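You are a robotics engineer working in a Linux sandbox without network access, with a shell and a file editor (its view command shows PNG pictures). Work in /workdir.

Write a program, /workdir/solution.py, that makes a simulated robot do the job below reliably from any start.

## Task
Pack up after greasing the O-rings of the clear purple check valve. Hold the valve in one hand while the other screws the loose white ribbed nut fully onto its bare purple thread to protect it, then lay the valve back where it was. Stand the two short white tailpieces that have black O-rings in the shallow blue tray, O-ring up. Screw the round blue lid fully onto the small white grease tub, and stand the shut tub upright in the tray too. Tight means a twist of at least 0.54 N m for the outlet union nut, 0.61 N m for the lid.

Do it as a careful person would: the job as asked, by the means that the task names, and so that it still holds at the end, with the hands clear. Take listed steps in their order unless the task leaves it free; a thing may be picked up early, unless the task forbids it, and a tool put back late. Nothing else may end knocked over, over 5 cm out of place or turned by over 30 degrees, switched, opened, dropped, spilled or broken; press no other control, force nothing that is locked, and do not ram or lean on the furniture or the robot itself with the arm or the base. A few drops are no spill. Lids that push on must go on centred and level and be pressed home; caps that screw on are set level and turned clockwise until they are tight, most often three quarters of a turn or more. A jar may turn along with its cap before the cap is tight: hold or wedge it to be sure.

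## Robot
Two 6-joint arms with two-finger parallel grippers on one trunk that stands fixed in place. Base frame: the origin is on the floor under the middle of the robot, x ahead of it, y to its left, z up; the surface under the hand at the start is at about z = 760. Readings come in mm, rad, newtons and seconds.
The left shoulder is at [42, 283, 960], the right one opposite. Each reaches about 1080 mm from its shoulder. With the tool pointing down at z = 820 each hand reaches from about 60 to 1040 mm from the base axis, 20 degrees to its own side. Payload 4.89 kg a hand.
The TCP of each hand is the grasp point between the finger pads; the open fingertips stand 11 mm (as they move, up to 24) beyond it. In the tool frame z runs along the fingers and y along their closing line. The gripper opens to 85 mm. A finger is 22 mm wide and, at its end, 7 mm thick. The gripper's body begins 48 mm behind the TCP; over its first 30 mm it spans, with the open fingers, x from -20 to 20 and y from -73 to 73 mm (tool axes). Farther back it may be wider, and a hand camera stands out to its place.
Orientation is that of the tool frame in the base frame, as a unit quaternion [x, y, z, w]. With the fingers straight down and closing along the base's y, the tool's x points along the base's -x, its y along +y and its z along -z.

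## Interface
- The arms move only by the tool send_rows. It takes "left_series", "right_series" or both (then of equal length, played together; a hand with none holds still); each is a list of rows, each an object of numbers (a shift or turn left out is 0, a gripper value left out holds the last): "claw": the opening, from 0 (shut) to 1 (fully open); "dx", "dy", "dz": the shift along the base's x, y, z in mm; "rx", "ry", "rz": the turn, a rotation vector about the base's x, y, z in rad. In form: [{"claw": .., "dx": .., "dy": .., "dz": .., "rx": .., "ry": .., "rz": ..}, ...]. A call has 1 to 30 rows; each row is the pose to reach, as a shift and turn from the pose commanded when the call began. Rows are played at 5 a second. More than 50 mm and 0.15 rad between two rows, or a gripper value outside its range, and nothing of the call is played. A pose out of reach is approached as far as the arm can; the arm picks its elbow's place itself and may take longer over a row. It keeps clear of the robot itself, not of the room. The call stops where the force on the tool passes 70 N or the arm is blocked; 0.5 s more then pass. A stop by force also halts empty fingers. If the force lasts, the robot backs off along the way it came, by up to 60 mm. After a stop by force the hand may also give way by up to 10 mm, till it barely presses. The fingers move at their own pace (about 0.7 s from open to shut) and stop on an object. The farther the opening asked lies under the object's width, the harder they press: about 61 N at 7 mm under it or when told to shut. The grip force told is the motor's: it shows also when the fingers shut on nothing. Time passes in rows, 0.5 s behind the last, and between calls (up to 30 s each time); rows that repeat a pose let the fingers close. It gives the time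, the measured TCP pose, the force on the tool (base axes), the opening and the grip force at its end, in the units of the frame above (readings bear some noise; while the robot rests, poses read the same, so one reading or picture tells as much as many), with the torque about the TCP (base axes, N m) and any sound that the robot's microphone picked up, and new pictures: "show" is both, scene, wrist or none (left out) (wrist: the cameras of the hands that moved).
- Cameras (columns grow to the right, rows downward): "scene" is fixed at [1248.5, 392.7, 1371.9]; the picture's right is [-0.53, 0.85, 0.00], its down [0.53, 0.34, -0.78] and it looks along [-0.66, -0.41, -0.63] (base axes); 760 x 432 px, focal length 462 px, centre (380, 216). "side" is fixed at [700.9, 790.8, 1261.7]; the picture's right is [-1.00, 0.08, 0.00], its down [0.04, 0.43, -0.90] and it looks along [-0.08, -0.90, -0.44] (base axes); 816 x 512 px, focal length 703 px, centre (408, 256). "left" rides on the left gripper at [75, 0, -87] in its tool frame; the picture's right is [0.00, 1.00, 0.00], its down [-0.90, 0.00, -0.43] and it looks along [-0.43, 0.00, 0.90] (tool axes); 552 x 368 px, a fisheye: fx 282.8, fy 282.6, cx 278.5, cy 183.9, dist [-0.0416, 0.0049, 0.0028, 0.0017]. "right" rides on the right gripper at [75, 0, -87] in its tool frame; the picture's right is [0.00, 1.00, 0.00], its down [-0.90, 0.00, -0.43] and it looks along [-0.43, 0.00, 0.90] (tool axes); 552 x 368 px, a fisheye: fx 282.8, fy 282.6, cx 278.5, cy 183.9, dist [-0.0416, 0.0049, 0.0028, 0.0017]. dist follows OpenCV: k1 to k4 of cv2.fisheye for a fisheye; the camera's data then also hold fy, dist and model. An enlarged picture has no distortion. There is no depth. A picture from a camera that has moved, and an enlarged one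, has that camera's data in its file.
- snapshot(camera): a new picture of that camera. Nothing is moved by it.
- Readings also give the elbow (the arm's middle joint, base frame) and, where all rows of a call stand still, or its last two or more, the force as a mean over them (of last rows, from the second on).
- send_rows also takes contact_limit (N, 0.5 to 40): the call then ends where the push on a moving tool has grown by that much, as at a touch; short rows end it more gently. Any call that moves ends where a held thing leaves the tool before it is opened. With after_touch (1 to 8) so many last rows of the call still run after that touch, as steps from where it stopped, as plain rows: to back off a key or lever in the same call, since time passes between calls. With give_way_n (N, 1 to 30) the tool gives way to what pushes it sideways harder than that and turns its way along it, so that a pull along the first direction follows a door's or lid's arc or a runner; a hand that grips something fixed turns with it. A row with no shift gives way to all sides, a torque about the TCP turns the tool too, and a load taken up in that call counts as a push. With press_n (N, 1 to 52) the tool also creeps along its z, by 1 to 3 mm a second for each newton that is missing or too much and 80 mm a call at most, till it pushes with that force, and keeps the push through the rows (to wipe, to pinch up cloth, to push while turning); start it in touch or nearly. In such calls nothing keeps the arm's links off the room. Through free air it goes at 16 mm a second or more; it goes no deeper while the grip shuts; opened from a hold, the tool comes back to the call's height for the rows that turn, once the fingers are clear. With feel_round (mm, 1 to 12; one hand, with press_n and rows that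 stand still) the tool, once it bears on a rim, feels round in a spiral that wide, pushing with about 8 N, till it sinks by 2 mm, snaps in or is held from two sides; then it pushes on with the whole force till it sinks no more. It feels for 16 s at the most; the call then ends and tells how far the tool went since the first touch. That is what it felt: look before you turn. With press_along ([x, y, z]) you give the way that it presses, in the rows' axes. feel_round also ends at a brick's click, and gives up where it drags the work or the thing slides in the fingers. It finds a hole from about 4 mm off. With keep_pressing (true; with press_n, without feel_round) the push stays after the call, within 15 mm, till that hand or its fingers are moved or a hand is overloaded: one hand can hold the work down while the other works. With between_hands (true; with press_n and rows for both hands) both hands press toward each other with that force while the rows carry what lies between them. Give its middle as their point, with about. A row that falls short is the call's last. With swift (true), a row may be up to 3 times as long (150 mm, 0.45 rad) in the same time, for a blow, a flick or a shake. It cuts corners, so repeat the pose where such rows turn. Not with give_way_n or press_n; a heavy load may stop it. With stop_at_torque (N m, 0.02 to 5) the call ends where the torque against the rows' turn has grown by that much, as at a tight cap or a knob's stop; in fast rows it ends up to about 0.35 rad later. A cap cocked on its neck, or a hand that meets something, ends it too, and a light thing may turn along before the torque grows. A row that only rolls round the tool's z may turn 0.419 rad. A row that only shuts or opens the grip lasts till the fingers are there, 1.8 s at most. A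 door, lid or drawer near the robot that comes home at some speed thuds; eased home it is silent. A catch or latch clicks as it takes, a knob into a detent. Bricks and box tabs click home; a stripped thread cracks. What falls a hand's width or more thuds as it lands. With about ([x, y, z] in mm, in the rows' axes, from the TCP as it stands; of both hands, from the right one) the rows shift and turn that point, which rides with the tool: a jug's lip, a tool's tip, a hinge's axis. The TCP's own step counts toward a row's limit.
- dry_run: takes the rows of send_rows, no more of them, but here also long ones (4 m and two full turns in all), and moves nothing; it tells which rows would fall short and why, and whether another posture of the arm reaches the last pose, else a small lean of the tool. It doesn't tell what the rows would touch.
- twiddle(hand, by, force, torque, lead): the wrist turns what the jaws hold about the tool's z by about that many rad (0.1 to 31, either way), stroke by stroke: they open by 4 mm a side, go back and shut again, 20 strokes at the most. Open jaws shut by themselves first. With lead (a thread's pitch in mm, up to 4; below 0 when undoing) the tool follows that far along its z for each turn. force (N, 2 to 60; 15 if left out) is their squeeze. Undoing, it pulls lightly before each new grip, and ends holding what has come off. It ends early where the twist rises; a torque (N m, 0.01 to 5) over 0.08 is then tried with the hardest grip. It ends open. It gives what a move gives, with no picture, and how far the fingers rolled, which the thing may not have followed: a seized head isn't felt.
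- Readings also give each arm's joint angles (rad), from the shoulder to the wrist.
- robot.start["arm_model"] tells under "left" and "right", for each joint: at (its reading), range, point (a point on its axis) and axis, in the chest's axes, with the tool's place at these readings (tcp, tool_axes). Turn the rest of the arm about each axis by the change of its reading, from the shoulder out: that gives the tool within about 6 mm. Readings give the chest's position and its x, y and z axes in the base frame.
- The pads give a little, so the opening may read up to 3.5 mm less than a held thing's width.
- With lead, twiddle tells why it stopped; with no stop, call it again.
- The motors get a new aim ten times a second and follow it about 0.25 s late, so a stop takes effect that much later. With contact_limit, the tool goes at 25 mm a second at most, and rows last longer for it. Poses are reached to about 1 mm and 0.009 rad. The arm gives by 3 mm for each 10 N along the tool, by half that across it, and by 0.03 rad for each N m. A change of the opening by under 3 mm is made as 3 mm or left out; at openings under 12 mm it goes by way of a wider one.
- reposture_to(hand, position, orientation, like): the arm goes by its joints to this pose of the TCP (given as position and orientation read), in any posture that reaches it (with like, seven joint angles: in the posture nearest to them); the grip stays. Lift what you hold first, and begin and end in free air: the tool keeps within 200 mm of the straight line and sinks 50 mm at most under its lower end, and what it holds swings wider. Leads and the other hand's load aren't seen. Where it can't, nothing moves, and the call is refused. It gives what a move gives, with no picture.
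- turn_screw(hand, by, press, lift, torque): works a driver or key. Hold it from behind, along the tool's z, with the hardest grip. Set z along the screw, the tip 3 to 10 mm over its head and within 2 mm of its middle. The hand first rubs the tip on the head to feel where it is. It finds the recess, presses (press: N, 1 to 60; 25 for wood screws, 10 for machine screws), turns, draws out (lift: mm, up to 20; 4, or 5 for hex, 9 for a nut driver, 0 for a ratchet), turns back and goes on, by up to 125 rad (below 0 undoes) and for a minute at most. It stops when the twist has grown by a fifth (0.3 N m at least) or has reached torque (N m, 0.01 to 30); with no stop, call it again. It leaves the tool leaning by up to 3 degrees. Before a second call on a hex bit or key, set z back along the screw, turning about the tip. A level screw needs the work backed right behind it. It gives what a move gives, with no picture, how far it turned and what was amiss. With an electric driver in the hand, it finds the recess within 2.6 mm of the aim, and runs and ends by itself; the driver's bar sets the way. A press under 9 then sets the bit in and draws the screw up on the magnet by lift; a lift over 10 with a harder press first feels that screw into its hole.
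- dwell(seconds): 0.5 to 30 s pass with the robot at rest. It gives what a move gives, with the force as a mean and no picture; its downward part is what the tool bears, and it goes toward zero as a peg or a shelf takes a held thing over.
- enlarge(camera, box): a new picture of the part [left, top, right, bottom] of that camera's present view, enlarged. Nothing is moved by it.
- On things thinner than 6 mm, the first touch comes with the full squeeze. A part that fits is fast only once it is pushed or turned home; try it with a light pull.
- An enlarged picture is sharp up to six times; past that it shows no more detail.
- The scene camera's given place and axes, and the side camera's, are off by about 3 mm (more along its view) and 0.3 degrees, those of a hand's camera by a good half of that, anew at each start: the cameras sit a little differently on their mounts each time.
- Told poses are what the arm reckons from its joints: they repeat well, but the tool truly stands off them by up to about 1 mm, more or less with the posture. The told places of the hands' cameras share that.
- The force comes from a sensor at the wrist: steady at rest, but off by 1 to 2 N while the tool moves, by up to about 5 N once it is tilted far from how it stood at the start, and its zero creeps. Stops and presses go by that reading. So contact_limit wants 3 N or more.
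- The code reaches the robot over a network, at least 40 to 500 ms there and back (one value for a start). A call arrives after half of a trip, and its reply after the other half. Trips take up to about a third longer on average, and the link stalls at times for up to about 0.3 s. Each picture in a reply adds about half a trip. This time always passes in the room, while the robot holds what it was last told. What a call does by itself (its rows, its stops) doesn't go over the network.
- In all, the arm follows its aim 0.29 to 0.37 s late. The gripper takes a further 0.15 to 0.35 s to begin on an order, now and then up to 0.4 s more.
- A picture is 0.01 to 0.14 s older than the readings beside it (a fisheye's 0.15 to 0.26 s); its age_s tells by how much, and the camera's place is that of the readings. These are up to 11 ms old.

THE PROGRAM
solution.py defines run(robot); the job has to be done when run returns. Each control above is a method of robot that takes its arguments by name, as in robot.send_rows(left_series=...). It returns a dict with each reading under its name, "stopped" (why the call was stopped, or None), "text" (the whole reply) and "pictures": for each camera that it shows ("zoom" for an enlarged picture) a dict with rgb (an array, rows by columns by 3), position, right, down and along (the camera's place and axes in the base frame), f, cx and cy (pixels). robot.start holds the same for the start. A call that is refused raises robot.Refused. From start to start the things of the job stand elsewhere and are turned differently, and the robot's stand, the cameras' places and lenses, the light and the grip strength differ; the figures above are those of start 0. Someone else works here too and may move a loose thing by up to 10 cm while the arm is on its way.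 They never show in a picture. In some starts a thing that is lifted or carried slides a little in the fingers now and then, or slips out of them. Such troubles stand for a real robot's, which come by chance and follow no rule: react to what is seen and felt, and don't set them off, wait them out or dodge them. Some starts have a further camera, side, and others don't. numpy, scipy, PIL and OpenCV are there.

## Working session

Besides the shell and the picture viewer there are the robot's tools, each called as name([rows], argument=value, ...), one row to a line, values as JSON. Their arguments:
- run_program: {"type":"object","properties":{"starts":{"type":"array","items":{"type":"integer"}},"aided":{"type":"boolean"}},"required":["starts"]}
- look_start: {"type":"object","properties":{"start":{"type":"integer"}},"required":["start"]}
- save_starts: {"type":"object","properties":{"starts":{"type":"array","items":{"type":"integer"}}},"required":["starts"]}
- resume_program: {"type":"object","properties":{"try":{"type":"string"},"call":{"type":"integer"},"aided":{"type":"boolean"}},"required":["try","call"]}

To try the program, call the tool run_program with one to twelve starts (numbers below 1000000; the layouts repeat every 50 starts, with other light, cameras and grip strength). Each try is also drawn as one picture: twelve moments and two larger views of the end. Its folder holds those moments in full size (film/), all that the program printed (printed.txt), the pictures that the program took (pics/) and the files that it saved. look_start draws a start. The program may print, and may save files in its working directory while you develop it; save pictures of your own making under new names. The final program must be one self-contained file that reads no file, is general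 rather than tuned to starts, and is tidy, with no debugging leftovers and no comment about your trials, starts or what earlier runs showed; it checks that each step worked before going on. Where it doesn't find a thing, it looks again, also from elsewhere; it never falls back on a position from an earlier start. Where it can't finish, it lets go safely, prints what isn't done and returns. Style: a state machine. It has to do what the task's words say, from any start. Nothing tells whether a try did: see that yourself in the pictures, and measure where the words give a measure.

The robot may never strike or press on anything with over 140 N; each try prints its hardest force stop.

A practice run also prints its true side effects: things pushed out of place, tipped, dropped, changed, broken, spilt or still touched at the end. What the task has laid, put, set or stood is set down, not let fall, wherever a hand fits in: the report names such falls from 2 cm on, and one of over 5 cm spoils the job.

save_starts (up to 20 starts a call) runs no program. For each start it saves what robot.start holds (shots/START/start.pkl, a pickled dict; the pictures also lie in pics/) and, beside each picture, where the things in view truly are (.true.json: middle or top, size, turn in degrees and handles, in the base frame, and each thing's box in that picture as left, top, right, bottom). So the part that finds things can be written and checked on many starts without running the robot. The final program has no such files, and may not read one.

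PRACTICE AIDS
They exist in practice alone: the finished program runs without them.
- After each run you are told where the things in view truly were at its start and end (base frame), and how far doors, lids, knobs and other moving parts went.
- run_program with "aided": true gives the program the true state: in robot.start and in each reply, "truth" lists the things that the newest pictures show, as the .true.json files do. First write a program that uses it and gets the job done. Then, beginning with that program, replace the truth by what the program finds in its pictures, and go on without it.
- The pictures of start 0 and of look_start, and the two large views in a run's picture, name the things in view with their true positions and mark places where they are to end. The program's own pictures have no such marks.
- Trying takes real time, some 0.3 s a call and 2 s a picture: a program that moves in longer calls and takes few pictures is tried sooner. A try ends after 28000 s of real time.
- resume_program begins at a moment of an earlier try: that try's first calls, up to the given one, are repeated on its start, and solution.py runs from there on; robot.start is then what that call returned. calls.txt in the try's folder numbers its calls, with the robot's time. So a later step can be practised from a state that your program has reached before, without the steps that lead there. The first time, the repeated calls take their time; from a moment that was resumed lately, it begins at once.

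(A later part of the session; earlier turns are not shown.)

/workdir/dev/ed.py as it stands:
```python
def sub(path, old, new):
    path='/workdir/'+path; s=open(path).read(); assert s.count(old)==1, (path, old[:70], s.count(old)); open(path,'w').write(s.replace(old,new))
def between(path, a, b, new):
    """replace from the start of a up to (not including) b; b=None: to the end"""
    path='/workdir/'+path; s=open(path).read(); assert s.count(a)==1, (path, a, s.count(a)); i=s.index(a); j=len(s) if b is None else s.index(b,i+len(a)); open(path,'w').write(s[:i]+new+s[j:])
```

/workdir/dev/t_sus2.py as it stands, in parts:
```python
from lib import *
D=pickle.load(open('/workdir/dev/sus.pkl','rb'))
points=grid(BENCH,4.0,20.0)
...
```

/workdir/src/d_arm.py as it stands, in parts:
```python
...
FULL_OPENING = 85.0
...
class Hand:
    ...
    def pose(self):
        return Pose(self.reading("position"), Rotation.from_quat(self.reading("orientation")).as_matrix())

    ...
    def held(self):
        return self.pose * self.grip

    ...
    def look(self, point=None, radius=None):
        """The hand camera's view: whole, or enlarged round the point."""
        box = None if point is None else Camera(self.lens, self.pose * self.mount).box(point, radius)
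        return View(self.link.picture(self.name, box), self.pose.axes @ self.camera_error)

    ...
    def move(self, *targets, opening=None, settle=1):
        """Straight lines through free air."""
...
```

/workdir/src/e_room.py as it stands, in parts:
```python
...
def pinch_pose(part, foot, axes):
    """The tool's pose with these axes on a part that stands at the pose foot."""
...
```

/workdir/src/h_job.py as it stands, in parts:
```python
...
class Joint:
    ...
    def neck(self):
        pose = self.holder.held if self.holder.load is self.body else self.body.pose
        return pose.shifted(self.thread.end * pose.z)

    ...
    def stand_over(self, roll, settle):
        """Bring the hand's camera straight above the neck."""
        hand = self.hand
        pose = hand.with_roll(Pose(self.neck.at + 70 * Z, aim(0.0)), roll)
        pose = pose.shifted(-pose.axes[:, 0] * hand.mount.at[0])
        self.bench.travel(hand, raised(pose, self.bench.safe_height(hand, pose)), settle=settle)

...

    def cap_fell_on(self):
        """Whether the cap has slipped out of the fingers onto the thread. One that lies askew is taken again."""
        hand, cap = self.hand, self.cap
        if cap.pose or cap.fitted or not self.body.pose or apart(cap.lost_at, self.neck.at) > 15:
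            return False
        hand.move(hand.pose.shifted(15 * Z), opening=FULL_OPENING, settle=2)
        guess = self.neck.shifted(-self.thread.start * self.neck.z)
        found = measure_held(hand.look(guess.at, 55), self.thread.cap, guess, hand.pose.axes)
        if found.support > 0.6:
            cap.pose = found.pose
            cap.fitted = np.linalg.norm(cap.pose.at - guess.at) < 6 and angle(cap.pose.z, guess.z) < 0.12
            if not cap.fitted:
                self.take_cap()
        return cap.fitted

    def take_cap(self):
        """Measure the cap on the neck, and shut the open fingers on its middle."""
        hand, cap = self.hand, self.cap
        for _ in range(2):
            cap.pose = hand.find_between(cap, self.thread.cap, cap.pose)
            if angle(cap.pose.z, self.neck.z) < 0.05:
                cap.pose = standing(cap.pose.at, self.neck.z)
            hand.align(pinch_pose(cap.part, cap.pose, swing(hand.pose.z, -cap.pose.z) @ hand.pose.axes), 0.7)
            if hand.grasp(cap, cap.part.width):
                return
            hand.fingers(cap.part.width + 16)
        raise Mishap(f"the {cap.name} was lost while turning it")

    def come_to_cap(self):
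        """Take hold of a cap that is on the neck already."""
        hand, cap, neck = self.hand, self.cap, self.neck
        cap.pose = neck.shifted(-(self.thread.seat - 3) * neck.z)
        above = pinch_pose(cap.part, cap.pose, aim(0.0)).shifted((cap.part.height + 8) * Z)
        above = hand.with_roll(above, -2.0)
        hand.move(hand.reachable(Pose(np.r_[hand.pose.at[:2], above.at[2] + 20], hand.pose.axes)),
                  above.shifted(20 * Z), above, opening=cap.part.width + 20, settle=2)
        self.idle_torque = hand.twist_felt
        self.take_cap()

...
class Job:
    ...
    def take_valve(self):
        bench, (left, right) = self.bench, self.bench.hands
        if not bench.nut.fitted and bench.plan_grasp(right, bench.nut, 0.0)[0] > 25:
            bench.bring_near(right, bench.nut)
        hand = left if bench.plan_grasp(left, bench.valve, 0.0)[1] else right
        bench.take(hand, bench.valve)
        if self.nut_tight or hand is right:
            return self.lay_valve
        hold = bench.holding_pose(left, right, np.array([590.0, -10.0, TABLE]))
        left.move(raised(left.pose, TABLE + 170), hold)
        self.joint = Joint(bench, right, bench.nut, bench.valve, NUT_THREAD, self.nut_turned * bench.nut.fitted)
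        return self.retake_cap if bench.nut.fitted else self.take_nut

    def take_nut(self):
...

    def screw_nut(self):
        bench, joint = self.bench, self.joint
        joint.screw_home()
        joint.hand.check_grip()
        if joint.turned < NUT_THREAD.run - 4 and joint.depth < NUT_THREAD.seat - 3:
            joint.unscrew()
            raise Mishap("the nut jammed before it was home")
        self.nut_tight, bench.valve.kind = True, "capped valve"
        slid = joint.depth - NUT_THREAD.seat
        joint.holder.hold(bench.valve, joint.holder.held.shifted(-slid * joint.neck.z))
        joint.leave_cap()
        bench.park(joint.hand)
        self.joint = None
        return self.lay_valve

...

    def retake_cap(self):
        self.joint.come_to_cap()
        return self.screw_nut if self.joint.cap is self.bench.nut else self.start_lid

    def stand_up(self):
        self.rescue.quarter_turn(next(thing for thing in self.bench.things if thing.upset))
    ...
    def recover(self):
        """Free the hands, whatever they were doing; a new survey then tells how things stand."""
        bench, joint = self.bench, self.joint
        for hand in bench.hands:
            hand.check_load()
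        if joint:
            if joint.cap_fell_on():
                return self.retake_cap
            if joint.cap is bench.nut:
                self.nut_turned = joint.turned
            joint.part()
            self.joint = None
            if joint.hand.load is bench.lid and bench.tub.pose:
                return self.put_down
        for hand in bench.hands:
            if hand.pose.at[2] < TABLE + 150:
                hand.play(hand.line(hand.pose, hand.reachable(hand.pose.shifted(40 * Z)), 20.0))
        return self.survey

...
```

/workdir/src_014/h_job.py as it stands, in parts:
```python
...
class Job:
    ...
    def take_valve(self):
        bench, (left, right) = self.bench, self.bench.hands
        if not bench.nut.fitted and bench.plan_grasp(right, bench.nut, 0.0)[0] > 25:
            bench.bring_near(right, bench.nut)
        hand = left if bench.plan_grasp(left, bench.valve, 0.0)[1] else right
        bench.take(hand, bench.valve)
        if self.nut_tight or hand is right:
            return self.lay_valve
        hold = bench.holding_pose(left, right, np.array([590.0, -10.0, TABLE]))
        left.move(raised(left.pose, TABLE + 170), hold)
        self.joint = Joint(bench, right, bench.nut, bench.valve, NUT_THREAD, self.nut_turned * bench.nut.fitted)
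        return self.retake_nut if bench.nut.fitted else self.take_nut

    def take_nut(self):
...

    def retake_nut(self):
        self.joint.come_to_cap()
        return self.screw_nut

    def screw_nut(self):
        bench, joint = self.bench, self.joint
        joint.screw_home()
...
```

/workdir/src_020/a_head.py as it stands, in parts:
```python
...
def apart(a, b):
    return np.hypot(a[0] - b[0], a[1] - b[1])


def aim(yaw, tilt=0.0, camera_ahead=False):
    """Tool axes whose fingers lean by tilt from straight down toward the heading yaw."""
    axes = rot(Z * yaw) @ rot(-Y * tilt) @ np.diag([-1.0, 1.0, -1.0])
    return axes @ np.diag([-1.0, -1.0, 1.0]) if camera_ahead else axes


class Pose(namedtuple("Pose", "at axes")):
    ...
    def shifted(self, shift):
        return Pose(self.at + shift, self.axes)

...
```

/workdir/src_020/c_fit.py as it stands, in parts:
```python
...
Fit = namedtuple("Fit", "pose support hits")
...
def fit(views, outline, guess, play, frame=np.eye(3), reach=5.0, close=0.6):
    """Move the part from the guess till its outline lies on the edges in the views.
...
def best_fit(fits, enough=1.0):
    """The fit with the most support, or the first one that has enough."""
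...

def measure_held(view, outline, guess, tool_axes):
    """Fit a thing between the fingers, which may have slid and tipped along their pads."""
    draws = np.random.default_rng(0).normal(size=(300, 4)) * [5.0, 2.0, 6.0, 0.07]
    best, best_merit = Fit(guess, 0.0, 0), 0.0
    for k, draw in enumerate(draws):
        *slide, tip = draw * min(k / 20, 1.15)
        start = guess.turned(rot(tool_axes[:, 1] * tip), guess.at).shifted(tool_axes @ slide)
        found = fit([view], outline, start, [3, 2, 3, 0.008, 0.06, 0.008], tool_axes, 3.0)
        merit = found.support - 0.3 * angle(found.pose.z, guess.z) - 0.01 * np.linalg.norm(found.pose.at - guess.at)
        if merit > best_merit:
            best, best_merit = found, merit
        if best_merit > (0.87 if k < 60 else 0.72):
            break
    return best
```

```bash
cd /workdir; grep -n "==\| - \| ! \|ANY\|~ lid\|->" runs/025_start872/log.txt | grep -v "park\|MEASURE" | head -90 | cut -c1-210; echo ------; sed -n 1,60p runs/024_start3035/log.txt | grep -v SURVEY | cut -c1-200
```

```text
1: - survey [''] #0
10:== survey  #0
28: - survey [''] #13
29: - examine ['lid', ''] #13
37:   ANY lid place [460.0, -64.0, 760.0] -> mid [455.8, -78.9, 785.6] z [0.29, -0.96, 0.0] support 0.81 hits 217 cpu 13.0 TRUE [456.0, -78.0, 787.0] yaw 17.0 tilt 90
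38:     -> [('lid', [455.8, -78.9, 785.6], [0.29, -0.96, 0.0], 'TRUE [456.0, -78.0, 787.0] yaw 17.0 tilt 90')]
46:== stand_up  #19
47: - quarter_turn ['lid'] #19
56:      ~ lid [456.0, -78.0, 847.0] yaw 17.0 tilt 89 in left [1.7, -0.3, 8.9]
57: - set_down ['left', ''] #24
59:      ~ lid [478.0, -11.0, 768.0] yaw -49.0 tilt 180
60: ! set_down: the left hand did not get to [486.   4. 852.]: stopped in row 6 (left hand): the held thing left the tool; the commanded pose is now the measured one
61: ! quarter_turn: the left hand did not get to [486.   4. 852.]: stopped in row 6 (left hand): the held thing left the tool; the commanded pose is now the measured one
62: ! stand_up: the left hand did not get to [486.   4. 852.]: stopped in row 6 (left hand): the held thing left the tool; the commanded pose is now the measured one
63:== recover  #25
65: ! recover: the lid slipped out of the left hand
66:== recover  #26
68:== survey  #27
86: - survey [''] #40
87: - examine ['lid', ''] #40
95:   ANY lid place [474.0, -14.0, 760.0] -> mid [478.1, -12.3, 765.9] z [0.0, 0.0, -1.0] support 0.97 hits 377 cpu 6.8 TRUE [478.0, -11.0, 767.0] yaw -49.0 tilt 180
96:     -> [('lid', [478.1, -12.3, 765.9], [0.0, 0.0, -1.0], 'TRUE [478.0, -11.0, 767.0] yaw -49.0 tilt 180')]
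104:== stand_up  #46
105: - quarter_turn ['lid'] #46
113:      ~ lid [479.0, -12.0, 827.0] yaw -49.0 tilt 180 in right [-7.8, 0.1, 16.0]
114: - set_down ['right', ''] #51
116:      ~ lid [492.0, 4.0, 843.0] yaw -116.0 tilt 90 in right [-6.8, 0.0, 16.5]
118:      ~ lid [493.0, 4.0, 792.0] yaw -116.0 tilt 90 in right [-7.3, 0.3, 16.8]
120:      ~ lid [492.0, 4.0, 787.0] yaw -116.0 tilt 90 in right [-7.1, -0.2, 15.9]
124: - examine ['lid', '', ''] #57
133:   ANY lid place [494.2, 3.2, 760.0] -> mid [492.2, 4.6, 786.8] z [0.9, -0.43, 0.0] support 0.89 hits 239 cpu 4.9 TRUE [492.0, 4.0, 787.0] yaw -116.0 tilt 90
134:     -> [('lid', [492.2, 4.6, 786.8], [0.9, -0.43, 0.0], 'TRUE [492.0, 4.0, 787.0] yaw -116.0 tilt 90')]
135:     -> [('lid', [492.2, 4.6, 786.8], [0.9, -0.43, 0.0], 'TRUE [492.0, 4.0, 787.0] yaw -116.0 tilt 90')]
136:== stand_up  #64
137: - quarter_turn ['lid'] #64
145:      ~ lid [492.0, 5.0, 847.0] yaw -116.0 tilt 90 in left [1.0, 0.3, 10.2]
146: - set_down ['left', ''] #69
148:      ~ lid [496.0, 3.0, 842.0] yaw -64.0 tilt 90 in left [0.3, 0.3, 10.7]
153: - examine ['lid', '', ''] #74
161:   ANY lid place [495.7, 3.0, 760.0] -> mid [508.3, 11.6, 786.4] z [1.0, -0.01, 0.01] support 0.17 hits 67 cpu 4.2 TRUE [496.0, 3.0, 842.0] yaw -64.0 tilt 90
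162:     -> [('lid', None, None, None)]
163: ! quarter_turn: the lid did not stay where it was put
164: ! stand_up: the lid did not stay where it was put
165:== recover  #80
167:== survey  #81
185: - survey [''] #94
186: - examine ['lid', ''] #94
194:   ANY lid place [520.0, 24.0, 760.0] -> mid [525.3, 28.5, 766.9] z [0.0, 0.0, -1.0] support 0.98 hits 382 cpu 9.7 TRUE [496.0, 3.0, 842.0] yaw -64.0 tilt 90
195:     -> [('lid', [525.3, 28.5, 766.9], [0.0, 0.0, -1.0], 'TRUE [496.0, 3.0, 842.0] yaw -64.0 tilt 90')]
203:== stand_up  #100
204: - quarter_turn ['lid'] #100
211:      ~ lid [524.0, 28.0, 768.0] yaw -57.0 tilt 180 in right [-6.0, -0.0, 16.3]
213:      ~ lid [525.0, 29.0, 828.0] yaw -57.0 tilt 180 in right [-6.9, 0.2, 15.4]
214: - set_down ['right', ''] #105
216:      ~ lid [530.0, 34.0, 841.0] yaw -116.0 tilt 90 in right [-6.5, 0.1, 16.6]
218:      ~ lid [530.0, 34.0, 791.0] yaw -116.0 tilt 90 in right [-6.5, -0.1, 16.7]
220:      ~ lid [530.0, 34.0, 787.0] yaw -116.0 tilt 90 in right [-6.7, -0.2, 16.6]
222:      ~ lid [532.0, 37.0, 787.0] yaw -116.0 tilt 92 in right [-7.0, 3.3, 17.0]
225: - examine ['lid', '', ''] #111
234:   ANY lid place [530.5, 34.0, 760.0] -> mid [531.8, 37.2, 786.9] z [0.9, -0.44, -0.04] support 0.87 hits 233 cpu 4.4 TRUE [532.0, 37.0, 787.0] yaw -116.0 tilt 92
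235:     -> [('lid', [531.8, 37.2, 786.9], [0.9, -0.44, -0.04], 'TRUE [532.0, 37.0, 787.0] yaw -116.0 tilt 92')]
236:     -> [('lid', [531.8, 37.2, 786.9], [0.9, -0.44, -0.04], 'TRUE [532.0, 37.0, 787.0] yaw -116.0 tilt 92')]
237:== stand_up  #118
238: - quarter_turn ['lid'] #118
246:      ~ lid [531.0, 37.0, 847.0] yaw -116.0 tilt 92 in left [0.9, -0.3, 10.7]
247: - set_down ['left', ''] #123
249:      ~ lid [536.0, 36.0, 843.0] yaw -60.0 tilt 92 in left [0.4, 0.5, 10.2]
251:      ~ lid [535.0, 36.0, 792.0] yaw -59.0 tilt 92 in left [0.3, 0.5, 10.9]
253:      ~ lid [535.0, 36.0, 787.0] yaw -59.0 tilt 92 in left [0.6, 0.3, 11.1]
255:      ~ lid [534.0, 35.0, 787.0] yaw -59.0 tilt 90 in left [1.9, -0.1, 11.6]
258: - examine ['lid', '', ''] #129
266:   ANY lid place [535.1, 35.7, 760.0] -> mid [533.8, 36.4, 786.8] z [0.86, 0.52, 0.01] support 0.91 hits 305 cpu 5.0 TRUE [534.0, 35.0, 787.0] yaw -59.0 tilt 90
267:     -> [('lid', [533.8, 36.4, 786.8], [0.86, 0.52, 0.01], 'TRUE [534.0, 35.0, 787.0] yaw -59.0 tilt 90')]
268:     -> [('lid', [533.8, 36.4, 786.8], [0.86, 0.52, 0.01], 'TRUE [534.0, 35.0, 787.0] yaw -59.0 tilt 90')]
269:== stand_up  #135
270: - quarter_turn ['lid'] #135
279:      ~ lid [534.0, 36.0, 847.0] yaw -59.0 tilt 90 in right [8.2, 0.2, 15.8]
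280: - set_down ['right', ''] #141
282:      ~ lid [548.0, 44.0, 823.0] yaw -50.0 tilt 1 in right [8.8, 0.0, 16.1]
284:      ~ lid [548.0, 45.0, 772.0] yaw -51.0 tilt 1 in right [8.7, 0.1, 16.0]
286:      ~ lid [548.0, 45.0, 768.0] yaw -51.0 tilt 1 in right [8.3, 0.1, 15.8]
290: - examine ['lid', '', ''] #147
299:   ANY lid place [548.6, 45.3, 760.0] -> mid [548.1, 46.2, 766.4] z [0.0, 0.0, 1.0] support 0.94 hits 198 cpu 3.9 TRUE [548.0, 45.0, 767.0] yaw -50.0 tilt 0
300:     -> []
301:     -> []
302:== take_lid  #154
303: - take ['right', 'lid'] #154
315:      ~ lid [549.0, 45.0, 795.0] yaw -50.0 tilt 0 in right [-2.0, -0.0, 14.1]
316: - set_cap  #162
317: - find_neck  #162
------
 - survey [''] #0
     clutter 334
 - set_cap  #0
 - find_neck  #0
   #1 t=319.8 L n=28  p=[476.1, 16.6, 873.4] F=[0.9, 0.8, -0.5] T=[-0.12, 0.13, 0.01] o=53.3 g=40.8 j6=-0.251 
      ~ lid [476.0, 16.0, 876.0] yaw 135.0 tilt 0 in left [-0.4, -0.5, -2.6]
   #2 enlarge {'camera': 'left', 'box': [193, 0, 363, 144]}
   MEASURE open tub guess [424.0, 70.0, 760.0] -> [424.26, 69.61, 760.07] z [0.0, 0.0, 1.0] yaw 0.0 support 1.00 TRUE [424.0, 68.0, 781.0] yaw 40.0 tilt 0
   #3 t=323.3 L n=13  p=[477.5, 121.9, 873.1] F=[0.8, 0.5, 0.3] T=[-0.08, 0.1, 0.0] o=53.3 g=39.7 j6=1.136 
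      ~ lid [478.0, 122.0, 883.0] yaw -135.0 tilt 0 in left [-0.4, -0.3, -9.9]
   #4 t=327.2 L n=16  p=[371.7, 123.1, 873.2] F=[1.2, 0.6, 0.0] T=[-0.1, 0.17, 0.0] o=52.4 g=37.5 j6=2.8 
      ~ lid [372.0, 123.0, 887.0] yaw -45.0 tilt 0 in left [0.3, -0.1, -13.8]
   #5 enlarge {'camera': 'left', 'box': [192, 0, 362, 144]}
   MEASURE open tub guess [424.3, 69.6, 760.0] -> [424.21, 69.09, 760.12] z [0.0, 0.0, 1.0] yaw 0.0 support 1.00 TRUE [424.0, 68.0, 781.0] yaw 40.0 tilt 0
     depth -47.90 roll -2.80 turned 0.00 grip [-0.13, -0.03, 22.3] z [0.006, 0.004, -1.0] camerr [-0.23, 1.9, 2.17] -> None
   #6 enlarge {'camera': 'left', 'box': [153, 114, 398, 360]}
   HELD lid guess [371.6, 123.2, 850.9] -> [371.67, 124.33, 880.19] z [0.006, -0.002, 1.0] support 0.91 TRUE [372.0, 123.0, 887.0] yaw -45.0 tilt 0
 ! set_cap: the lid has slid too deep between the fingers
== recover  #6
 - part  #6
   #7 t=331.7 L n=2  p=[371.6, 123.0, 913.2] F=[0.9, 0.7, -0.2] T=[-0.12, 0.11, 0.0] o=52.4 g=37.5 j6=2.798 
      ~ lid [371.0, 123.0, 927.0] yaw -45.0 tilt 0 in left [-0.4, 0.5, -13.8]
     depth -117.19 roll -2.80 turned 0.00 grip [-0.9, 0.0, -6.99] z [0.005, -0.0, -1.0] camerr [-0.23, 1.9, 2.17] -> None
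== put_down  #7
 - put_aside ['left'] #7
   #8 t=335.0 L n=12  p=[506.5, -37.1, 807.9] F=[1.0, 0.7, 0.0] T=[-0.11, 0.13, 0.01] o=53.3 g=40.6 j6=2.77 
      ~ lid [506.0, -37.0, 827.0] yaw -55.0 tilt 0 in left [-0.2, 0.4, -19.1]
   #9 enlarge {'camera': 'left', 'box': [127, 137, 423, 368]}
   HELD lid guess [506.0, -36.3, 814.9] -> [506.07, -35.12, 819.57] z [0.001, -0.003, 1.0] support 0.93 TRUE [506.0, -37.0, 827.0] yaw -55.0 tilt 0
 - set_down ['left', ''] #9
   #10 t=336.9 L n=5  p=[506.0, -37.8, 835.5] F=[1.1, 0.6, 0.0] T=[-0.1, 0.13, 0.01] o=53.3 g=40.4 j6=2.772 
      ~ lid [506.0, -38.0, 855.0] yaw -55.0 tilt 0 in left [0.3, 0.1, -19.5]
   #11 t=340.5 L n=14 {'contact_limit': 4.0} p=[506.4, -37.8, 785.1] F=[1.4, 0.6, -0.1] T=[-0.1, 0.2, 0.02] o=53.3 g=40.0 j6=2.772 
      ~ lid [506.0, -38.0, 804.0] yaw -55.0 tilt 0 in left [0.1, 0.5, -18.9]
   #12 t=342.2 L n=19 {'contact_limit': 4.0} p=[506.4, -37.8, 780.7] F=[0.7, 0.1, 0.7] T=[-0.01, 0.08, 0.02] o=53.3 g=40.1 j6=2.772 ["stopped in row 6 (left hand): the force on the tool changed by as 
      ~ lid [506.0, -38.0, 800.0] yaw -55.0 tilt 0 in left [0.0, 0.4, -19.3]
   #13 t=343.7 L n=2  p=[506.4, -37.7, 780.7] F=[0.8, 0.0, 0.3] T=[0.0, 0.11, 0.02] o=64.1 g=0.0 j6=2.77 
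      ~ lid [506.0, -38.0, 767.0] yaw -56.0 tilt 0 in left [-0.2, 0.4, 13.7]
   #14 t=344.6 L n=1  p=[506.0, -37.7, 807.6] F=[0.7, 0.7, -0.3] T=[-0.11, 0.09, 0.0] o=64.1 g=0.0 j6=2.77 
   #15 t=346.1 L n=4  p=[505.9, -36.7, 884.9] F=[0.8, 0.4, 0.1] T=[-0.07, 0.09, 0.0] o=64.1 g=0.0 j6=2.768 
   #16 enlarge {'camera': 'left', 'box': [206, 88, 346, 228]}
   MEASURE lid guess [505.4, -36.3, 760.0] -> [506.01, -36.86, 759.5] z [0.0, 0.0, 1.0] yaw 0.0 support 0.94 TRUE [506.0, -38.0, 767.0] yaw -56.0 tilt 0
 - examine ['lid', ''] #16
 - park ['left'] #16
   #17 t=350.4 L n=17  p=[470.0, 329.6, 1040.3] F=[1.2, 0.0, 0.5] T=[-0.01, 0.15, 0.01] o=85.1 g=0.0 j6=-0.117 
   #18 t=353.7 R n=13  p=[505.9, -36.7, 890.0] F=[-0.1, 0.1, 0.0] T=[0.0, -0.03, 0.0] o=85.1 g=0.1 j6=1.871 
   #19 enlarge {'camera': 'right', 'box': [192, 74, 366, 248]}
   #20 t=358.4 R n=19  p=[505.9, -37.2, 890.0] F=[-0.9, 0.6, -0.3] T=[-0.07, -0.13, 0.0] o=85.1 g=0.1 j6=-0.23 
   #21 enlarge {'camera': 'right', 'box': [192, 75, 366, 248]}
   #22 t=363.1 R n=19  p=[506.4, -37.0, 890.0] F=[-0.2, 0.2, -0.4] T=[-0.03, -0.04, -0.01] o=85.1 g=0.0 j6=-2.332 
   #23 enlarge {'camera': 'right', 'box': [193, 75, 366, 248]}
   ANY lid place [506.0, -36.9, 760.0] -> mid [505.2, -38.3, 767.8] z [0.0, 0.0, 1.0] support 0.94 hits 197 cpu 5.9 TRUE [506.0, -38.0, 767.0] yaw -56.0 tilt 0
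     -> []
```

View /workdir/runs/025_start872/film.png

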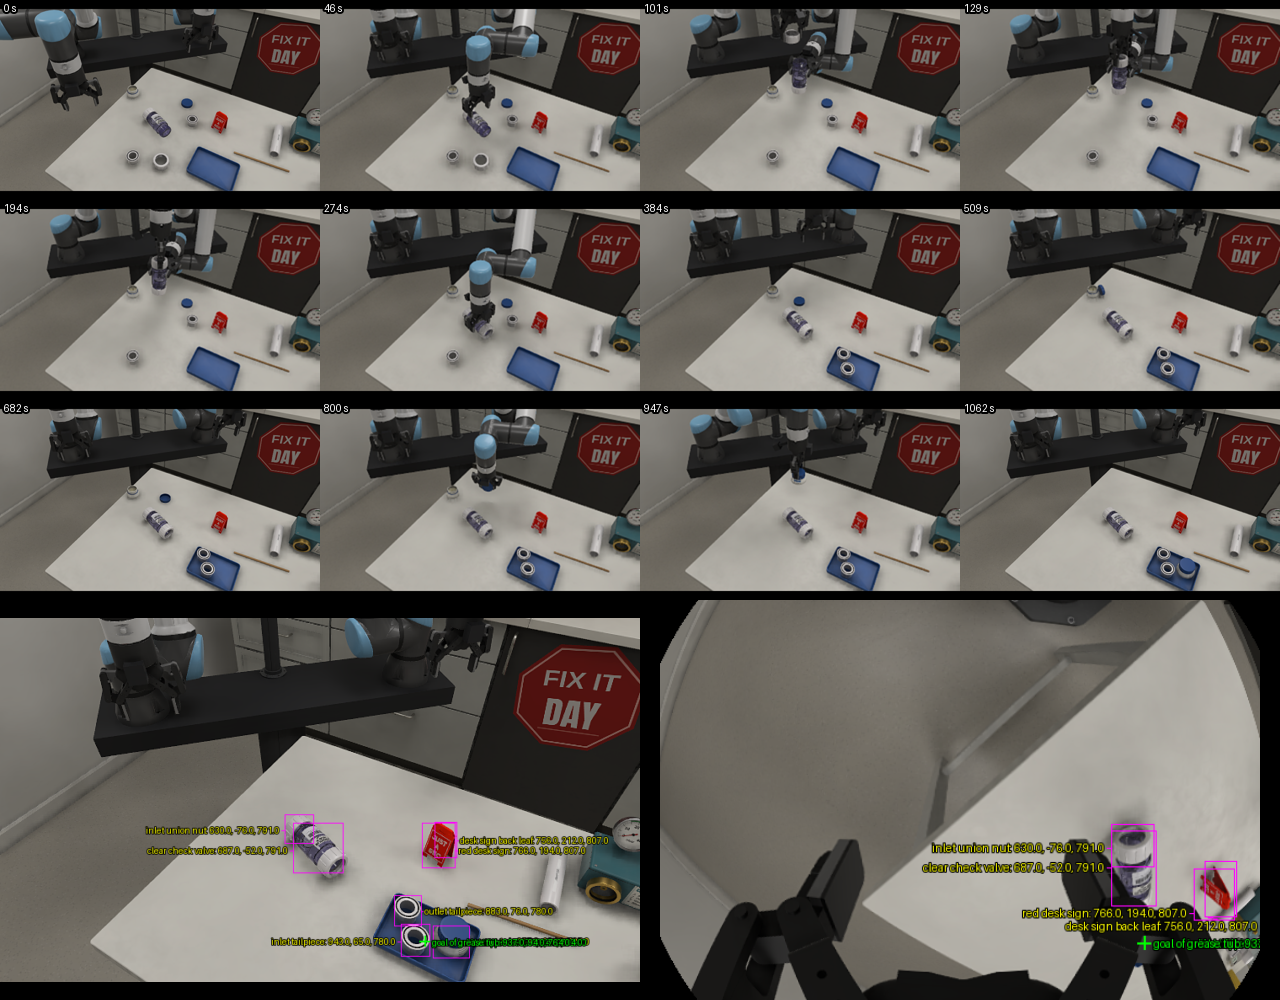

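```bash
cd /workdir; sed -n 145,153p runs/025_start872/log.txt | cut -c1-420; echo; grep -n "==\| ! \|ANY" runs/024_start3035/log.txt | cut -c1-200; grep -B12 "! stow" runs/024_start3035/log.txt | cut -c1-250
```

```text
      ~ lid [492.0, 5.0, 847.0] yaw -116.0 tilt 90 in left [1.0, 0.3, 10.2]
 - set_down ['left', ''] #69
   #70 t=647.0 L n=8  p=[499.7, 4.5, 851.9] F=[-2.2, 0.8, -0.5] T=[-0.13, -0.26, 0.07] o=53.8 g=46.6 j6=0.84 
      ~ lid [496.0, 3.0, 842.0] yaw -64.0 tilt 90 in left [0.3, 0.3, 10.7]
   #71 t=650.1 L n=14 {'contact_limit': 4.0} p=[499.2, 4.7, 807.3] F=[-0.7, 0.9, -0.8] T=[-0.13, -0.05, 0.08] o=42.5 g=0.1 j6=0.848 ['stopped in row 12 (left hand): the held thing left the tool; the commanded pose is now the measured one']
   #72 t=652.3 L n=2  p=[499.0, 4.8, 807.3] F=[-0.7, 0.6, -0.9] T=[-0.08, -0.04, 0.07] o=53.4 g=0.0 j6=0.848 
   #73 t=653.5 L n=1  p=[498.8, 4.9, 834.2] F=[-0.5, 0.4, -2.3] T=[-0.07, 0.01, 0.03] o=53.4 g=0.0 j6=0.848 
   #74 t=655.3 L n=4  p=[515.9, 13.0, 885.3] F=[-1.0, 0.3, -1.2] T=[-0.05, -0.09, 0.02] o=53.4 g=0.2 j6=0.826 
 - examine ['lid', '', ''] #74

25: ! set_cap: the lid has slid too deep between the fingers
26:== recover  #6
31:== put_down  #7
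59:   ANY lid place [506.0, -36.9, 760.0] -> mid [505.2, -38.3, 767.8] z [0.0, 0.0, 1.0] support 0.94 hits 197 cpu 5.9 TRUE [506.0, -38.0, 767.0] yaw -56.0 tilt 0
61:== take_lid  #23
101:== start_lid  #43
110:== hold_tub  #45
127:== screw_lid  #54
187:== put_down  #77
209:== stow  #86
227: ! stow: the tub slipped out of the left hand
228:== recover  #94
230:== survey  #95
257:   ANY tub place [622.0, 76.0, 760.0] -> mid [622.0, 75.7, 783.3] z [0.01, -0.01, 1.0] support 0.99 hits 203 cpu 12.9 TRUE [622.0, 75.0, 781.0] yaw -116.0 tilt 0
265:== stow  #114
305:== inspect  #132
319:== finish  #138
   MEASURE tub guess [610.2, 59.6, 760.0] -> [610.08, 59.0, 760.27] z [0.0, 0.0, 1.0] yaw 0.0 support 0.89 TRUE [610.0, 58.0, 781.0] yaw -118.0 tilt 0
   #89 t=483.2 L n=4  p=[611.0, 64.2, 842.8] F=[1.1, 1.2, 1.4] T=[-0.11, 0.13, -0.04] o=70.0 g=0.1 j6=1.733 
   #90 enlarge {'camera': 'left', 'box': [187, 120, 366, 299]}
   MEASURE tub guess [610.1, 59.0, 760.0] -> [610.16, 59.15, 760.12] z [0.0, 0.0, 1.0] yaw 0.0 support 0.94 TRUE [610.0, 58.0, 781.0] yaw -118.0 tilt 0
   #91 t=485.9 L n=9 {'contact_limit': 5.0} p=[610.3, 63.0, 814.0] F=[1.3, 0.8, 1.0] T=[-0.07, 0.16, -0.05] o=70.0 g=0.1 j6=1.735 
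   #92 t=488.2 L n=2  p=[610.2, 63.0, 814.1] F=[1.1, 1.0, 1.0] T=[-0.08, 0.16, -0.05] o=54.0 g=42.2 j6=1.735 
   #93 t=489.1 L n=1  p=[610.4, 62.8, 843.4] F=[1.0, 1.1, 0.4] T=[-0.1, 0.12, -0.05] o=54.0 g=42.7 j6=1.735 
      ~ grease tub [610.0, 58.0, 811.0] yaw -118.0 tilt 0 in left [-5.3, -0.1, 32.3]
      ~ lid [610.0, 58.0, 828.0] yaw 68.0 tilt 0 in left [-0.1, -0.1, 16.1]
   #94 t=491.1 L n=15  p=[685.3, 69.8, 899.7] F=[1.2, 1.1, 1.3] T=[-0.13, 0.17, -0.04] o=0.0 g=19.7 j6=1.957 ['stopped in row 5 (left hand): the held thing left the tool; the commanded pose is now the measured one']
      ~ grease tub [622.0, 75.0, 781.0] yaw -116.0 tilt 0
      ~ lid [622.0, 75.0, 799.0] yaw 70.0 tilt 0
 ! stow: the tub slipped out of the left hand
```

resume_program(try="021_start3035", call=185, aided=true)

```text
start 3035: the program ran to its end; ended at 573 s after 103 calls; force stops 0; side effects: none; picture: runs/026_start3035/film.png
truly, at the start (base frame, mm): clear check valve middle [691.0, -54.0, 791.0], turned 111.0 degrees; outlet tailpiece middle [820.0, -184.0, 776.0], turned 45.0 degrees; parts tray top [919.0, 59.0, 764.0], turned -44.0 degrees; inlet tailpiece middle [707.0, 99.0, 776.0], turned 45.0 degrees; grease tub middle [424.0, 68.0, 781.0], turned 40.0 degrees; desk sign back leaf middle [756.0, 212.0, 807.0], turned to 0.0 degrees (shut -20.0, open 0.0); red desk sign middle [766.0, 194.0, 807.0], turned 29.0 degrees; lid middle [587.0, 120.0, 767.0], turned 45.0 degrees; inlet o-ring middle [707.0, 99.0, 791.0], turned 45.0 degrees; inlet union nut middle [634.0, -76.0, 791.0], turned -69.0 degrees; outlet o-ring middle [820.0, -184.0, 791.0], turned 45.0 degrees; long pipe stub middle [892.0, 396.0, 777.0], turned -134.0 degrees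; outlet union nut middle [863.0, -85.0, 774.0], turned 45.0 degrees; wooden dowel middle [955.0, 283.0, 764.0], turned 51.0 degrees; blue parts tray middle [919.0, 59.0, 770.0], turned -44.0 degrees
truly, at the end (base frame, mm): clear check valve middle [685.0, -56.0, 791.0], turned 112.0 degrees; outlet tailpiece middle [922.0, 94.0, 780.0], turned 167.0 degrees; parts tray top [919.0, 59.0, 764.0], turned -44.0 degrees; inlet tailpiece middle [863.0, 75.0, 780.0], turned 75.0 degrees; grease tub middle [938.0, 22.0, 785.0], turned -45.0 degrees; inlet union nut middle [628.0, -79.0, 791.0], turned -68.0 degrees; desk sign back leaf middle [756.0, 212.0, 807.0], turned to 0.0 degrees (shut -20.0, open 0.0); red desk sign middle [766.0, 194.0, 807.0], turned 29.0 degrees
truly, parts that move: desk sign back leaf turns from -20 (shut) to 0 (open) degrees: 0 at the start, 0 to 0 on the way, 0 at the end; gauge needle turns from 0 (shut) to 240 (open) degrees: -0 at the start, -0 to -0 on the way, -0 at the end
begin: the tub is not where it was
the lid is tight at 0.90 N m
done: the valve is capped and back; the tailpieces and the shut tub stand in the tray
END t 572.6 calls 103 cpu 21.9
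```

resume_program(try="021_start3035", call=202, aided=true)

```text
start 3035: the program ran to its end; ended at 614 s after 96 calls; force stops 0; side effects: none; picture: runs/027_start3035/film.png
truly, at the start (base frame, mm): clear check valve middle [691.0, -54.0, 791.0], turned 111.0 degrees; outlet tailpiece middle [820.0, -184.0, 776.0], turned 45.0 degrees; parts tray top [919.0, 59.0, 764.0], turned -44.0 degrees; inlet tailpiece middle [707.0, 99.0, 776.0], turned 45.0 degrees; grease tub middle [424.0, 68.0, 781.0], turned 40.0 degrees; desk sign back leaf middle [756.0, 212.0, 807.0], turned to 0.0 degrees (shut -20.0, open 0.0); red desk sign middle [766.0, 194.0, 807.0], turned 29.0 degrees; lid middle [587.0, 120.0, 767.0], turned 45.0 degrees; inlet o-ring middle [707.0, 99.0, 791.0], turned 45.0 degrees; inlet union nut middle [634.0, -76.0, 791.0], turned -69.0 degrees; outlet o-ring middle [820.0, -184.0, 791.0], turned 45.0 degrees; long pipe stub middle [892.0, 396.0, 777.0], turned -134.0 degrees; outlet union nut middle [863.0, -85.0, 774.0], turned 45.0 degrees; wooden dowel middle [955.0, 283.0, 764.0], turned 51.0 degrees; blue parts tray middle [919.0, 59.0, 770.0], turned -44.0 degrees
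truly, at the end (base frame, mm): clear check valve middle [685.0, -56.0, 791.0], turned 112.0 degrees; outlet tailpiece middle [922.0, 94.0, 780.0], turned 167.0 degrees; parts tray top [919.0, 59.0, 764.0], turned -44.0 degrees; inlet tailpiece middle [863.0, 75.0, 780.0], turned 75.0 degrees; grease tub middle [938.0, 22.0, 785.0], turned 0.0 degrees; inlet union nut middle [628.0, -79.0, 791.0], turned -68.0 degrees; desk sign back leaf middle [756.0, 212.0, 807.0], turned to 0.0 degrees (shut -20.0, open 0.0); red desk sign middle [766.0, 194.0, 807.0], turned 29.0 degrees
truly, parts that move: desk sign back leaf turns from -20 (shut) to 0 (open) degrees: 0 at the start, 0 to 0 on the way, 0 at the end; gauge needle turns from 0 (shut) to 240 (open) degrees: -0 at the start, -0 to -0 on the way, -0 at the end
the lid is tight at 0.90 N m
done: the valve is capped and back; the tailpieces and the shut tub stand in the tray
END t 613.6 calls 96 cpu 26.3
```

```bash
cd /workdir; for r in 026 027; do echo $r; grep -n "==\| ! \|ANY\|HELD\|~ lid\|~ grease" runs/${r}_start3035/log.txt | head -34 | cut -c1-200; done
```

```text
026
13:      ~ grease tub [477.0, 16.0, 847.0] yaw -137.0 tilt 1 in left [-0.7, -0.1, 27.0]
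14:      ~ lid [477.0, 16.0, 868.0] yaw 134.0 tilt 1 in left [-0.6, -0.0, 6.0]
24: ! find_neck: the tub is not where it was
25: ! set_cap: the tub is not where it was
26:== recover  #7
29:      ~ grease tub [477.0, 16.0, 887.0] yaw -137.0 tilt 1 in left [-0.9, -0.0, 26.5]
30:      ~ lid [477.0, 16.0, 907.0] yaw 134.0 tilt 1 in left [-0.8, 0.0, 6.5]
31:== survey  #8
34:      ~ grease tub [471.0, 331.0, 1013.0] yaw -92.0 tilt 1 in left [-0.8, 0.4, 26.8]
35:      ~ lid [471.0, 331.0, 1034.0] yaw 179.0 tilt 1 in left [-1.0, 0.4, 5.8]
40:      ~ grease tub [421.0, 89.0, 1003.0] yaw -92.0 tilt 0 in left [-1.2, -0.2, 26.9]
41:      ~ lid [421.0, 89.0, 1024.0] yaw 180.0 tilt 0 in left [-1.1, -0.3, 5.9]
44:      ~ grease tub [721.0, 170.0, 1004.0] yaw -109.0 tilt 1 in left [-0.5, 0.3, 26.4]
45:      ~ lid [721.0, 170.0, 1024.0] yaw 162.0 tilt 1 in left [-0.5, 0.3, 6.4]
49:      ~ grease tub [471.0, 331.0, 1013.0] yaw -92.0 tilt 1 in left [-0.4, 0.7, 26.6]
50:      ~ lid [471.0, 330.0, 1033.0] yaw 179.0 tilt 1 in left [-0.5, -0.2, 6.6]
59:   HELD lid top guess [469.9, 329.9, 1017.5] -> [472.33, 331.05, 1025.42] z [-0.007, -0.012, 1.0] support 0.96 TRUE [471.0, 330.0, 1033.0] yaw 179.0 tilt 1
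65:== put_down  #22
68:      ~ grease tub [635.0, 250.0, 837.0] yaw -101.0 tilt 1 in left [-0.6, 0.3, 27.0]
69:      ~ lid [636.0, 250.0, 858.0] yaw 170.0 tilt 1 in left [-1.2, -0.1, 6.0]
71:   HELD tub guess [636.9, 249.9, 814.7] -> [635.4, 250.58, 819.69] z [0.002, 0.009, 1.0] support 0.79 TRUE [635.0, 250.0, 837.0] yaw -102.0 tilt 1
74:      ~ grease tub [636.0, 250.0, 833.0] yaw -101.0 tilt 1 in left [-0.8, -0.2, 26.9]
75:      ~ lid [637.0, 251.0, 853.0] yaw 170.0 tilt 1 in left [-1.3, 0.6, 6.9]
77:      ~ grease tub [637.0, 250.0, 782.0] yaw -101.0 tilt 1 in left [-0.4, 0.7, 27.0]
78:      ~ lid [638.0, 250.0, 803.0] yaw 170.0 tilt 1 in left [-1.0, 0.5, 6.0]
85:== take_tub  #31
97:      ~ grease tub [638.0, 251.0, 810.0] yaw -101.0 tilt 0 in left [-0.4, 0.4, 31.0]
98:      ~ lid [638.0, 251.0, 831.0] yaw 170.0 tilt 0 in left [-0.4, 0.4, 10.0]
99:== hold_tub  #38
101:      ~ grease tub [610.0, 61.0, 999.0] yaw 8.0 tilt 0 in left [-0.3, 0.4, 31.0]
102:      ~ lid [610.0, 61.0, 1020.0] yaw -81.0 tilt 0 in left [-0.3, 0.4, 10.0]
105:   HELD tub guess [610.6, 61.1, 977.7] -> [610.63, 61.85, 978.16] z [0.0, -0.013, 1.0] support 0.84 TRUE [610.0, 61.0, 999.0] yaw 8.0 tilt 0
109:== screw_lid  #44
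171:   HELD lid top guess [609.5, 59.0, 1005.5] -> [609.39, 59.19, 1004.97] z [0.009, 0.009, 1.0] support 0.94 TRUE [610.0, 59.0, 1016.0] yaw 21.0 tilt 1
027
10:== recover  #0
12:      ~ grease tub [429.0, 135.0, 910.0] yaw 104.0 tilt 8 in left [-10.1, 1.0, 0.3]
13:      ~ lid [427.0, 137.0, 930.0] yaw 15.0 tilt 8 in left [-13.8, 1.0, -19.6]
14:== survey  #1
17:      ~ grease tub [479.0, 331.0, 1039.0] yaw -45.0 tilt 7 in left [-8.4, 0.9, 0.6]
18:      ~ lid [482.0, 331.0, 1059.0] yaw -134.0 tilt 7 in left [-11.3, 0.9, -19.4]
24:      ~ grease tub [428.0, 90.0, 1028.0] yaw -45.0 tilt 10 in left [-8.0, 0.1, 1.6]
25:      ~ lid [431.0, 91.0, 1048.0] yaw -133.0 tilt 10 in left [-10.9, 1.0, -18.4]
28:      ~ grease tub [727.0, 168.0, 1028.0] yaw -63.0 tilt 9 in left [-7.6, 0.2, 2.0]
29:      ~ lid [730.0, 167.0, 1049.0] yaw -151.0 tilt 9 in left [-10.9, 0.2, -19.0]
33:      ~ grease tub [478.0, 330.0, 1039.0] yaw -45.0 tilt 10 in left [-8.2, -0.3, 1.7]
34:      ~ lid [481.0, 331.0, 1060.0] yaw -133.0 tilt 10 in left [-11.2, 0.7, -19.3]
47:== put_down  #15
50:      ~ grease tub [645.0, 259.0, 849.0] yaw -55.0 tilt 7 in left [-7.9, 0.6, 1.6]
51:      ~ lid [647.0, 258.0, 869.0] yaw -143.0 tilt 7 in left [-10.9, 0.6, -18.3]
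53:   HELD tub guess [637.1, 259.7, 815.2] -> [644.41, 259.04, 830.25] z [0.058, -0.005, 0.998] support 0.76 TRUE [645.0, 259.0, 849.0] yaw -55.0 tilt 7
56:      ~ grease tub [636.0, 261.0, 834.0] yaw -55.0 tilt 4 in left [-7.6, 0.7, 1.7]
57:      ~ lid [637.0, 260.0, 855.0] yaw -144.0 tilt 4 in left [-10.8, 0.7, -19.1]
59:      ~ grease tub [637.0, 261.0, 784.0] yaw -55.0 tilt 4 in left [-7.2, 0.5, 1.4]
60:      ~ lid [639.0, 260.0, 804.0] yaw -144.0 tilt 4 in left [-11.4, 0.6, -18.3]
63:      ~ grease tub [635.0, 261.0, 781.0] yaw -55.0 tilt 0 in left [-5.9, 0.1, 3.2]
64:      ~ lid [635.0, 261.0, 802.0] yaw -144.0 tilt 0 in left [-8.1, 0.9, -17.6]
69:== take_tub  #24
80:      ~ grease tub [636.0, 263.0, 781.0] yaw -55.0 tilt 0 in left [-1.1, 0.5, 30.7]
81:      ~ lid [636.0, 263.0, 802.0] yaw -144.0 tilt 0 in left [-1.1, 0.4, 9.7]
83:      ~ grease tub [636.0, 263.0, 810.0] yaw -55.0 tilt 0 in left [-1.1, 0.4, 30.0]
84:      ~ lid [636.0, 263.0, 830.0] yaw -144.0 tilt 0 in left [-1.1, 0.3, 10.0]
85:== hold_tub  #31
87:      ~ grease tub [610.0, 61.0, 999.0] yaw 53.0 tilt 0 in left [-1.3, -0.3, 30.7]
88:      ~ lid [610.0, 61.0, 1020.0] yaw -36.0 tilt 0 in left [-1.1, -0.3, 9.7]
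91:   HELD tub guess [609.9, 60.0, 978.4] -> [610.0, 63.96, 977.71] z [0.011, -0.077, 0.997] support 0.86 TRUE [610.0, 61.0, 1000.0] yaw 53.0 tilt 0
93:      ~ grease tub [610.0, 59.0, 1000.0] yaw 53.0 tilt 5 in left [-1.5, 0.1, 30.6] in right [-10.2, -1.3, 65.0]
94:      ~ lid [610.0, 60.0, 1021.0] yaw -36.0 tilt 5 in left [-0.9, -0.1, 9.6]
97:== screw_lid  #37
```

```bash
cd /workdir; grep -H "left the tool" runs/*/log.txt | grep "   #" | sed 's/p=\[.*T=\[[^]]*\]//' | cut -c1-170
cat > /tmp/e.py <<'EOF'
import sys; sys.path.insert(0,'/workdir/dev')
from ed import *
between('src/h_job.py','    def cap_fell_on(self):','    def take_cap(self):','''    def catch_cap(self):
        """If the cap has slipped out onto the neck, take it again; tells whether it sits on the thread."""
        hand, cap = self.hand, self.cap
        if cap.pose or cap.fitted or not self.body.pose or apart(cap.lost_at, self.neck.at) > 60:
            return False
        hand.move(hand.pose.shifted(15 * Z), opening=FULL_OPENING, settle=0)
        self.stand_over(hand.roll, 2)
        found = measure_on_neck(hand.look(self.neck.at, 65), self.thread.cap, self.neck)
        if found.support > 0.6:
            self.come_to_cap(found.pose)
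            cap.fitted = self.on_thread and apart(hand.held.at, self.neck.at) < 4
        return cap.fitted

''')
sub('src/h_job.py','''    def come_to_cap(self):''','''    def come_to_cap(self, seen=None):''')
sub('src/h_job.py','''        cap.pose = neck.shifted(-(self.thread.seat - 3) * neck.z)
        above = pinch_pose(cap.part, cap.pose, aim(0.0))''','''        cap.pose = seen or neck.shifted(-(self.thread.seat - 3) * neck.z)
        above = pinch_pose(cap.part, cap.pose, aim(0.0))''')
sub('src/h_job.py','''            if joint.cap_fell_on():
                return self.retake_cap
''','''            if joint.catch_cap():
                return self.screw_nut if joint.cap is bench.nut else self.start_lid
''')
sub('src/h_job.py','''    def retake_cap(self):
        self.joint.come_to_cap()
        return self.screw_nut if self.joint.cap is self.bench.nut else self.start_lid

''','')
sub('src/h_job.py','''        return self.retake_cap if bench.nut.fitted else self.take_nut
''','''        return self.retake_nut if bench.nut.fitted else self.take_nut
''')
sub('src/h_job.py','''    def screw_nut(self):
''','''    def retake_nut(self):
        self.joint.come_to_cap()
        return self.screw_nut

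    def screw_nut(self):
''')
sub('src/c_fit.py','''def measure_held(''','''def measure_on_neck(view, outline, neck):
    """Fit a cap that has fallen onto the neck, on its middle or not."""
    fits = [fit([view], outline, neck.shifted([x, y, -3.0]), [4, 4, 6, 0.1, 0.1, 0], reach=4.0)
            for x in range(-20, 21, 5) for y in range(-20, 21, 5)]
    return best_fit([Fit(neck, 0.0, 0)] + [found for found in fits if abs(found.pose.at[2] - neck.at[2]) < 14])


def measure_held(''')
EOF
python /tmp/e.py; cat dev/t_show.py | head -30
```

```text
runs/010_start10/log.txt:   #205 t=401.1 L n=15   o=0.0 g=11.8 j6=1.888 ['stopped in row 6 (left hand): the held thing left the tool; the commanded pose is now the measur
runs/010_start12/log.txt:   #169 t=377.9 L n=22   o=0.0 g=1.3 j6=-1.22 ['stopped in row 13 (left hand): the held thing left the tool; the commanded pose is now the measur
runs/012_start24/log.txt:   #166 t=385.2 L n=29   o=14.4 g=1.7 j6=1.072 ['stopped in row 16 (left hand): the held thing left the tool; the commanded pose is now the measu
runs/012_start24/log.txt:   #260 t=604.1 L n=21   o=0.0 g=31.5 j6=1.681 ['stopped in row 1 (left hand): the held thing left the tool; the commanded pose is now the measur
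runs/014_start377/log.txt:   #60 t=132.9 L n=3   o=0.0 g=14.0 j6=-0.171 ['stopped in row 3 (left hand): the held thing left the tool; the commanded pose is now the measur
runs/018_start3017/log.txt:   #212 t=447.0 L n=19   o=0.0 g=19.7 j6=1.73 ['stopped in row 1 (left hand): the held thing left the tool; the commanded pose is now the measu
runs/019_start3025/log.txt:   #170 t=373.2 L n=30   o=34.6 g=1.8 j6=-1.81 ['heard: thud', 'stopped in row 11 (left hand): the held thing left the tool; the commanded pose
runs/019_start3025/log.txt:   #212 t=499.0 L n=2   o=36.4 g=2.0 j6=-2.487 ['stopped in row 2 (left hand): the held thing left the tool; the commanded pose is now the meas
runs/019_start3028/log.txt:   #149 t=345.4 L n=28   o=0.0 g=14.1 j6=2.105 ['stopped in row 7 (left hand): the held thing left the tool; the commanded pose is now the meas
runs/019_start3031/log.txt:   #169 t=364.2 L n=25   o=0.0 g=11.7 j6=1.443 ['stopped in row 8 (left hand): the held thing left the tool; the commanded pose is now the meas
runs/019_start3031/log.txt:   #214 t=465.8 L n=30   o=12.4 g=2.1 j6=-2.517 ['stopped in row 5 (left hand): the held thing left the tool; the commanded pose is now the mea
runs/020_start872/log.txt:   #159 t=376.6 L n=28   o=0.0 g=8.9 j6=0.871 ['stopped in row 15 (left hand): the held thing left the tool; the commanded pose is now the measu
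runs/020_start872/log.txt:   #187 t=442.1 R n=26   o=18.7 g=2.1 j6=-0.686 ['stopped in row 16 (right hand): the held thing left the tool; the commanded pose is now the me
runs/021_start255/log.txt:   #23 t=41.5 L n=20   o=2.9 g=1.6 j6=0.695 ['heard: thud', 'stopped in row 4 (left hand): the held thing left the tool; the commanded pose is n
runs/021_start306/log.txt:   #22 t=41.0 L n=9   o=8.8 g=2.1 j6=1.03 ['stopped in row 7 (left hand): the held thing left the tool; the commanded pose is now the measured o
runs/024_start3035/log.txt:   #94 t=491.1 L n=15   o=0.0 g=19.7 j6=1.957 ['stopped in row 5 (left hand): the held thing left the tool; the commanded pose is now the measu
runs/025_start872/log.txt:   #25 t=522.0 L n=6   o=42.9 g=0.1 j6=-1.295 ['stopped in row 6 (left hand): the held thing left the tool; the commanded pose is now the measur
runs/025_start872/log.txt:   #71 t=650.1 L n=14 {'contact_limit': 4.0}  o=42.5 g=0.1 j6=0.848 ['stopped in row 12 (left hand): the held thing left the tool; the commanded
# t_show.py RUN kinds... : draws the logged fits
from lib import *
def fits(run):
    F=pickle.load(open(f'/workdir/runs/{run}/fits.pkl','rb')); Z_=[n for n in pics(run) if not n.startswith('000')]
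    calls=[l.split()[0][1:] for l in open(f'/workdir/runs/{run}/log.txt') if l.startswith('   #') and (' enlarge ' in l or ' snapshot ' in l)]
    m=dict(zip(map(int,calls),Z_))
    for f in F:
        if f['n'] in m:
            p=pic(run,m[f['n']]); f['view']=View(p,np.array(p['position'])-f['eye']); f['pose']=Pose(*f['pose']); f['guess']=Pose(*f['guess']); f['name']=m[f['n']]; f['run']=run
            yield f
if __name__=='__main__':
    ims=[]; H=int(sys.argv[3]) if len(sys.argv)>3 else 480
    for run in sys.argv[1].split(','):
      for run in sorted(r.split('/')[-1] for r in glob.glob(f'/workdir/runs/{run}')):
        for f in fits(run):
            if f['kind'] in sys.argv[2].split(',') or str(f['n']) in sys.argv[2].split(','):
                im=draw(f['view'],f['kind'],f['pose']); im=cv2.resize(im,None,fx=H/max(im.shape),fy=H/max(im.shape),interpolation=cv2.INTER_AREA)
                cv2.putText(im,f"{run[4:]} #{f['n']} {f['support']:.2f}",(4,16),0,0.55,(255,255,0),2); ims.append(im)
    sheet(ims,max(1,1600//H),'/workdir/view/a.png'); print(len(ims))
```

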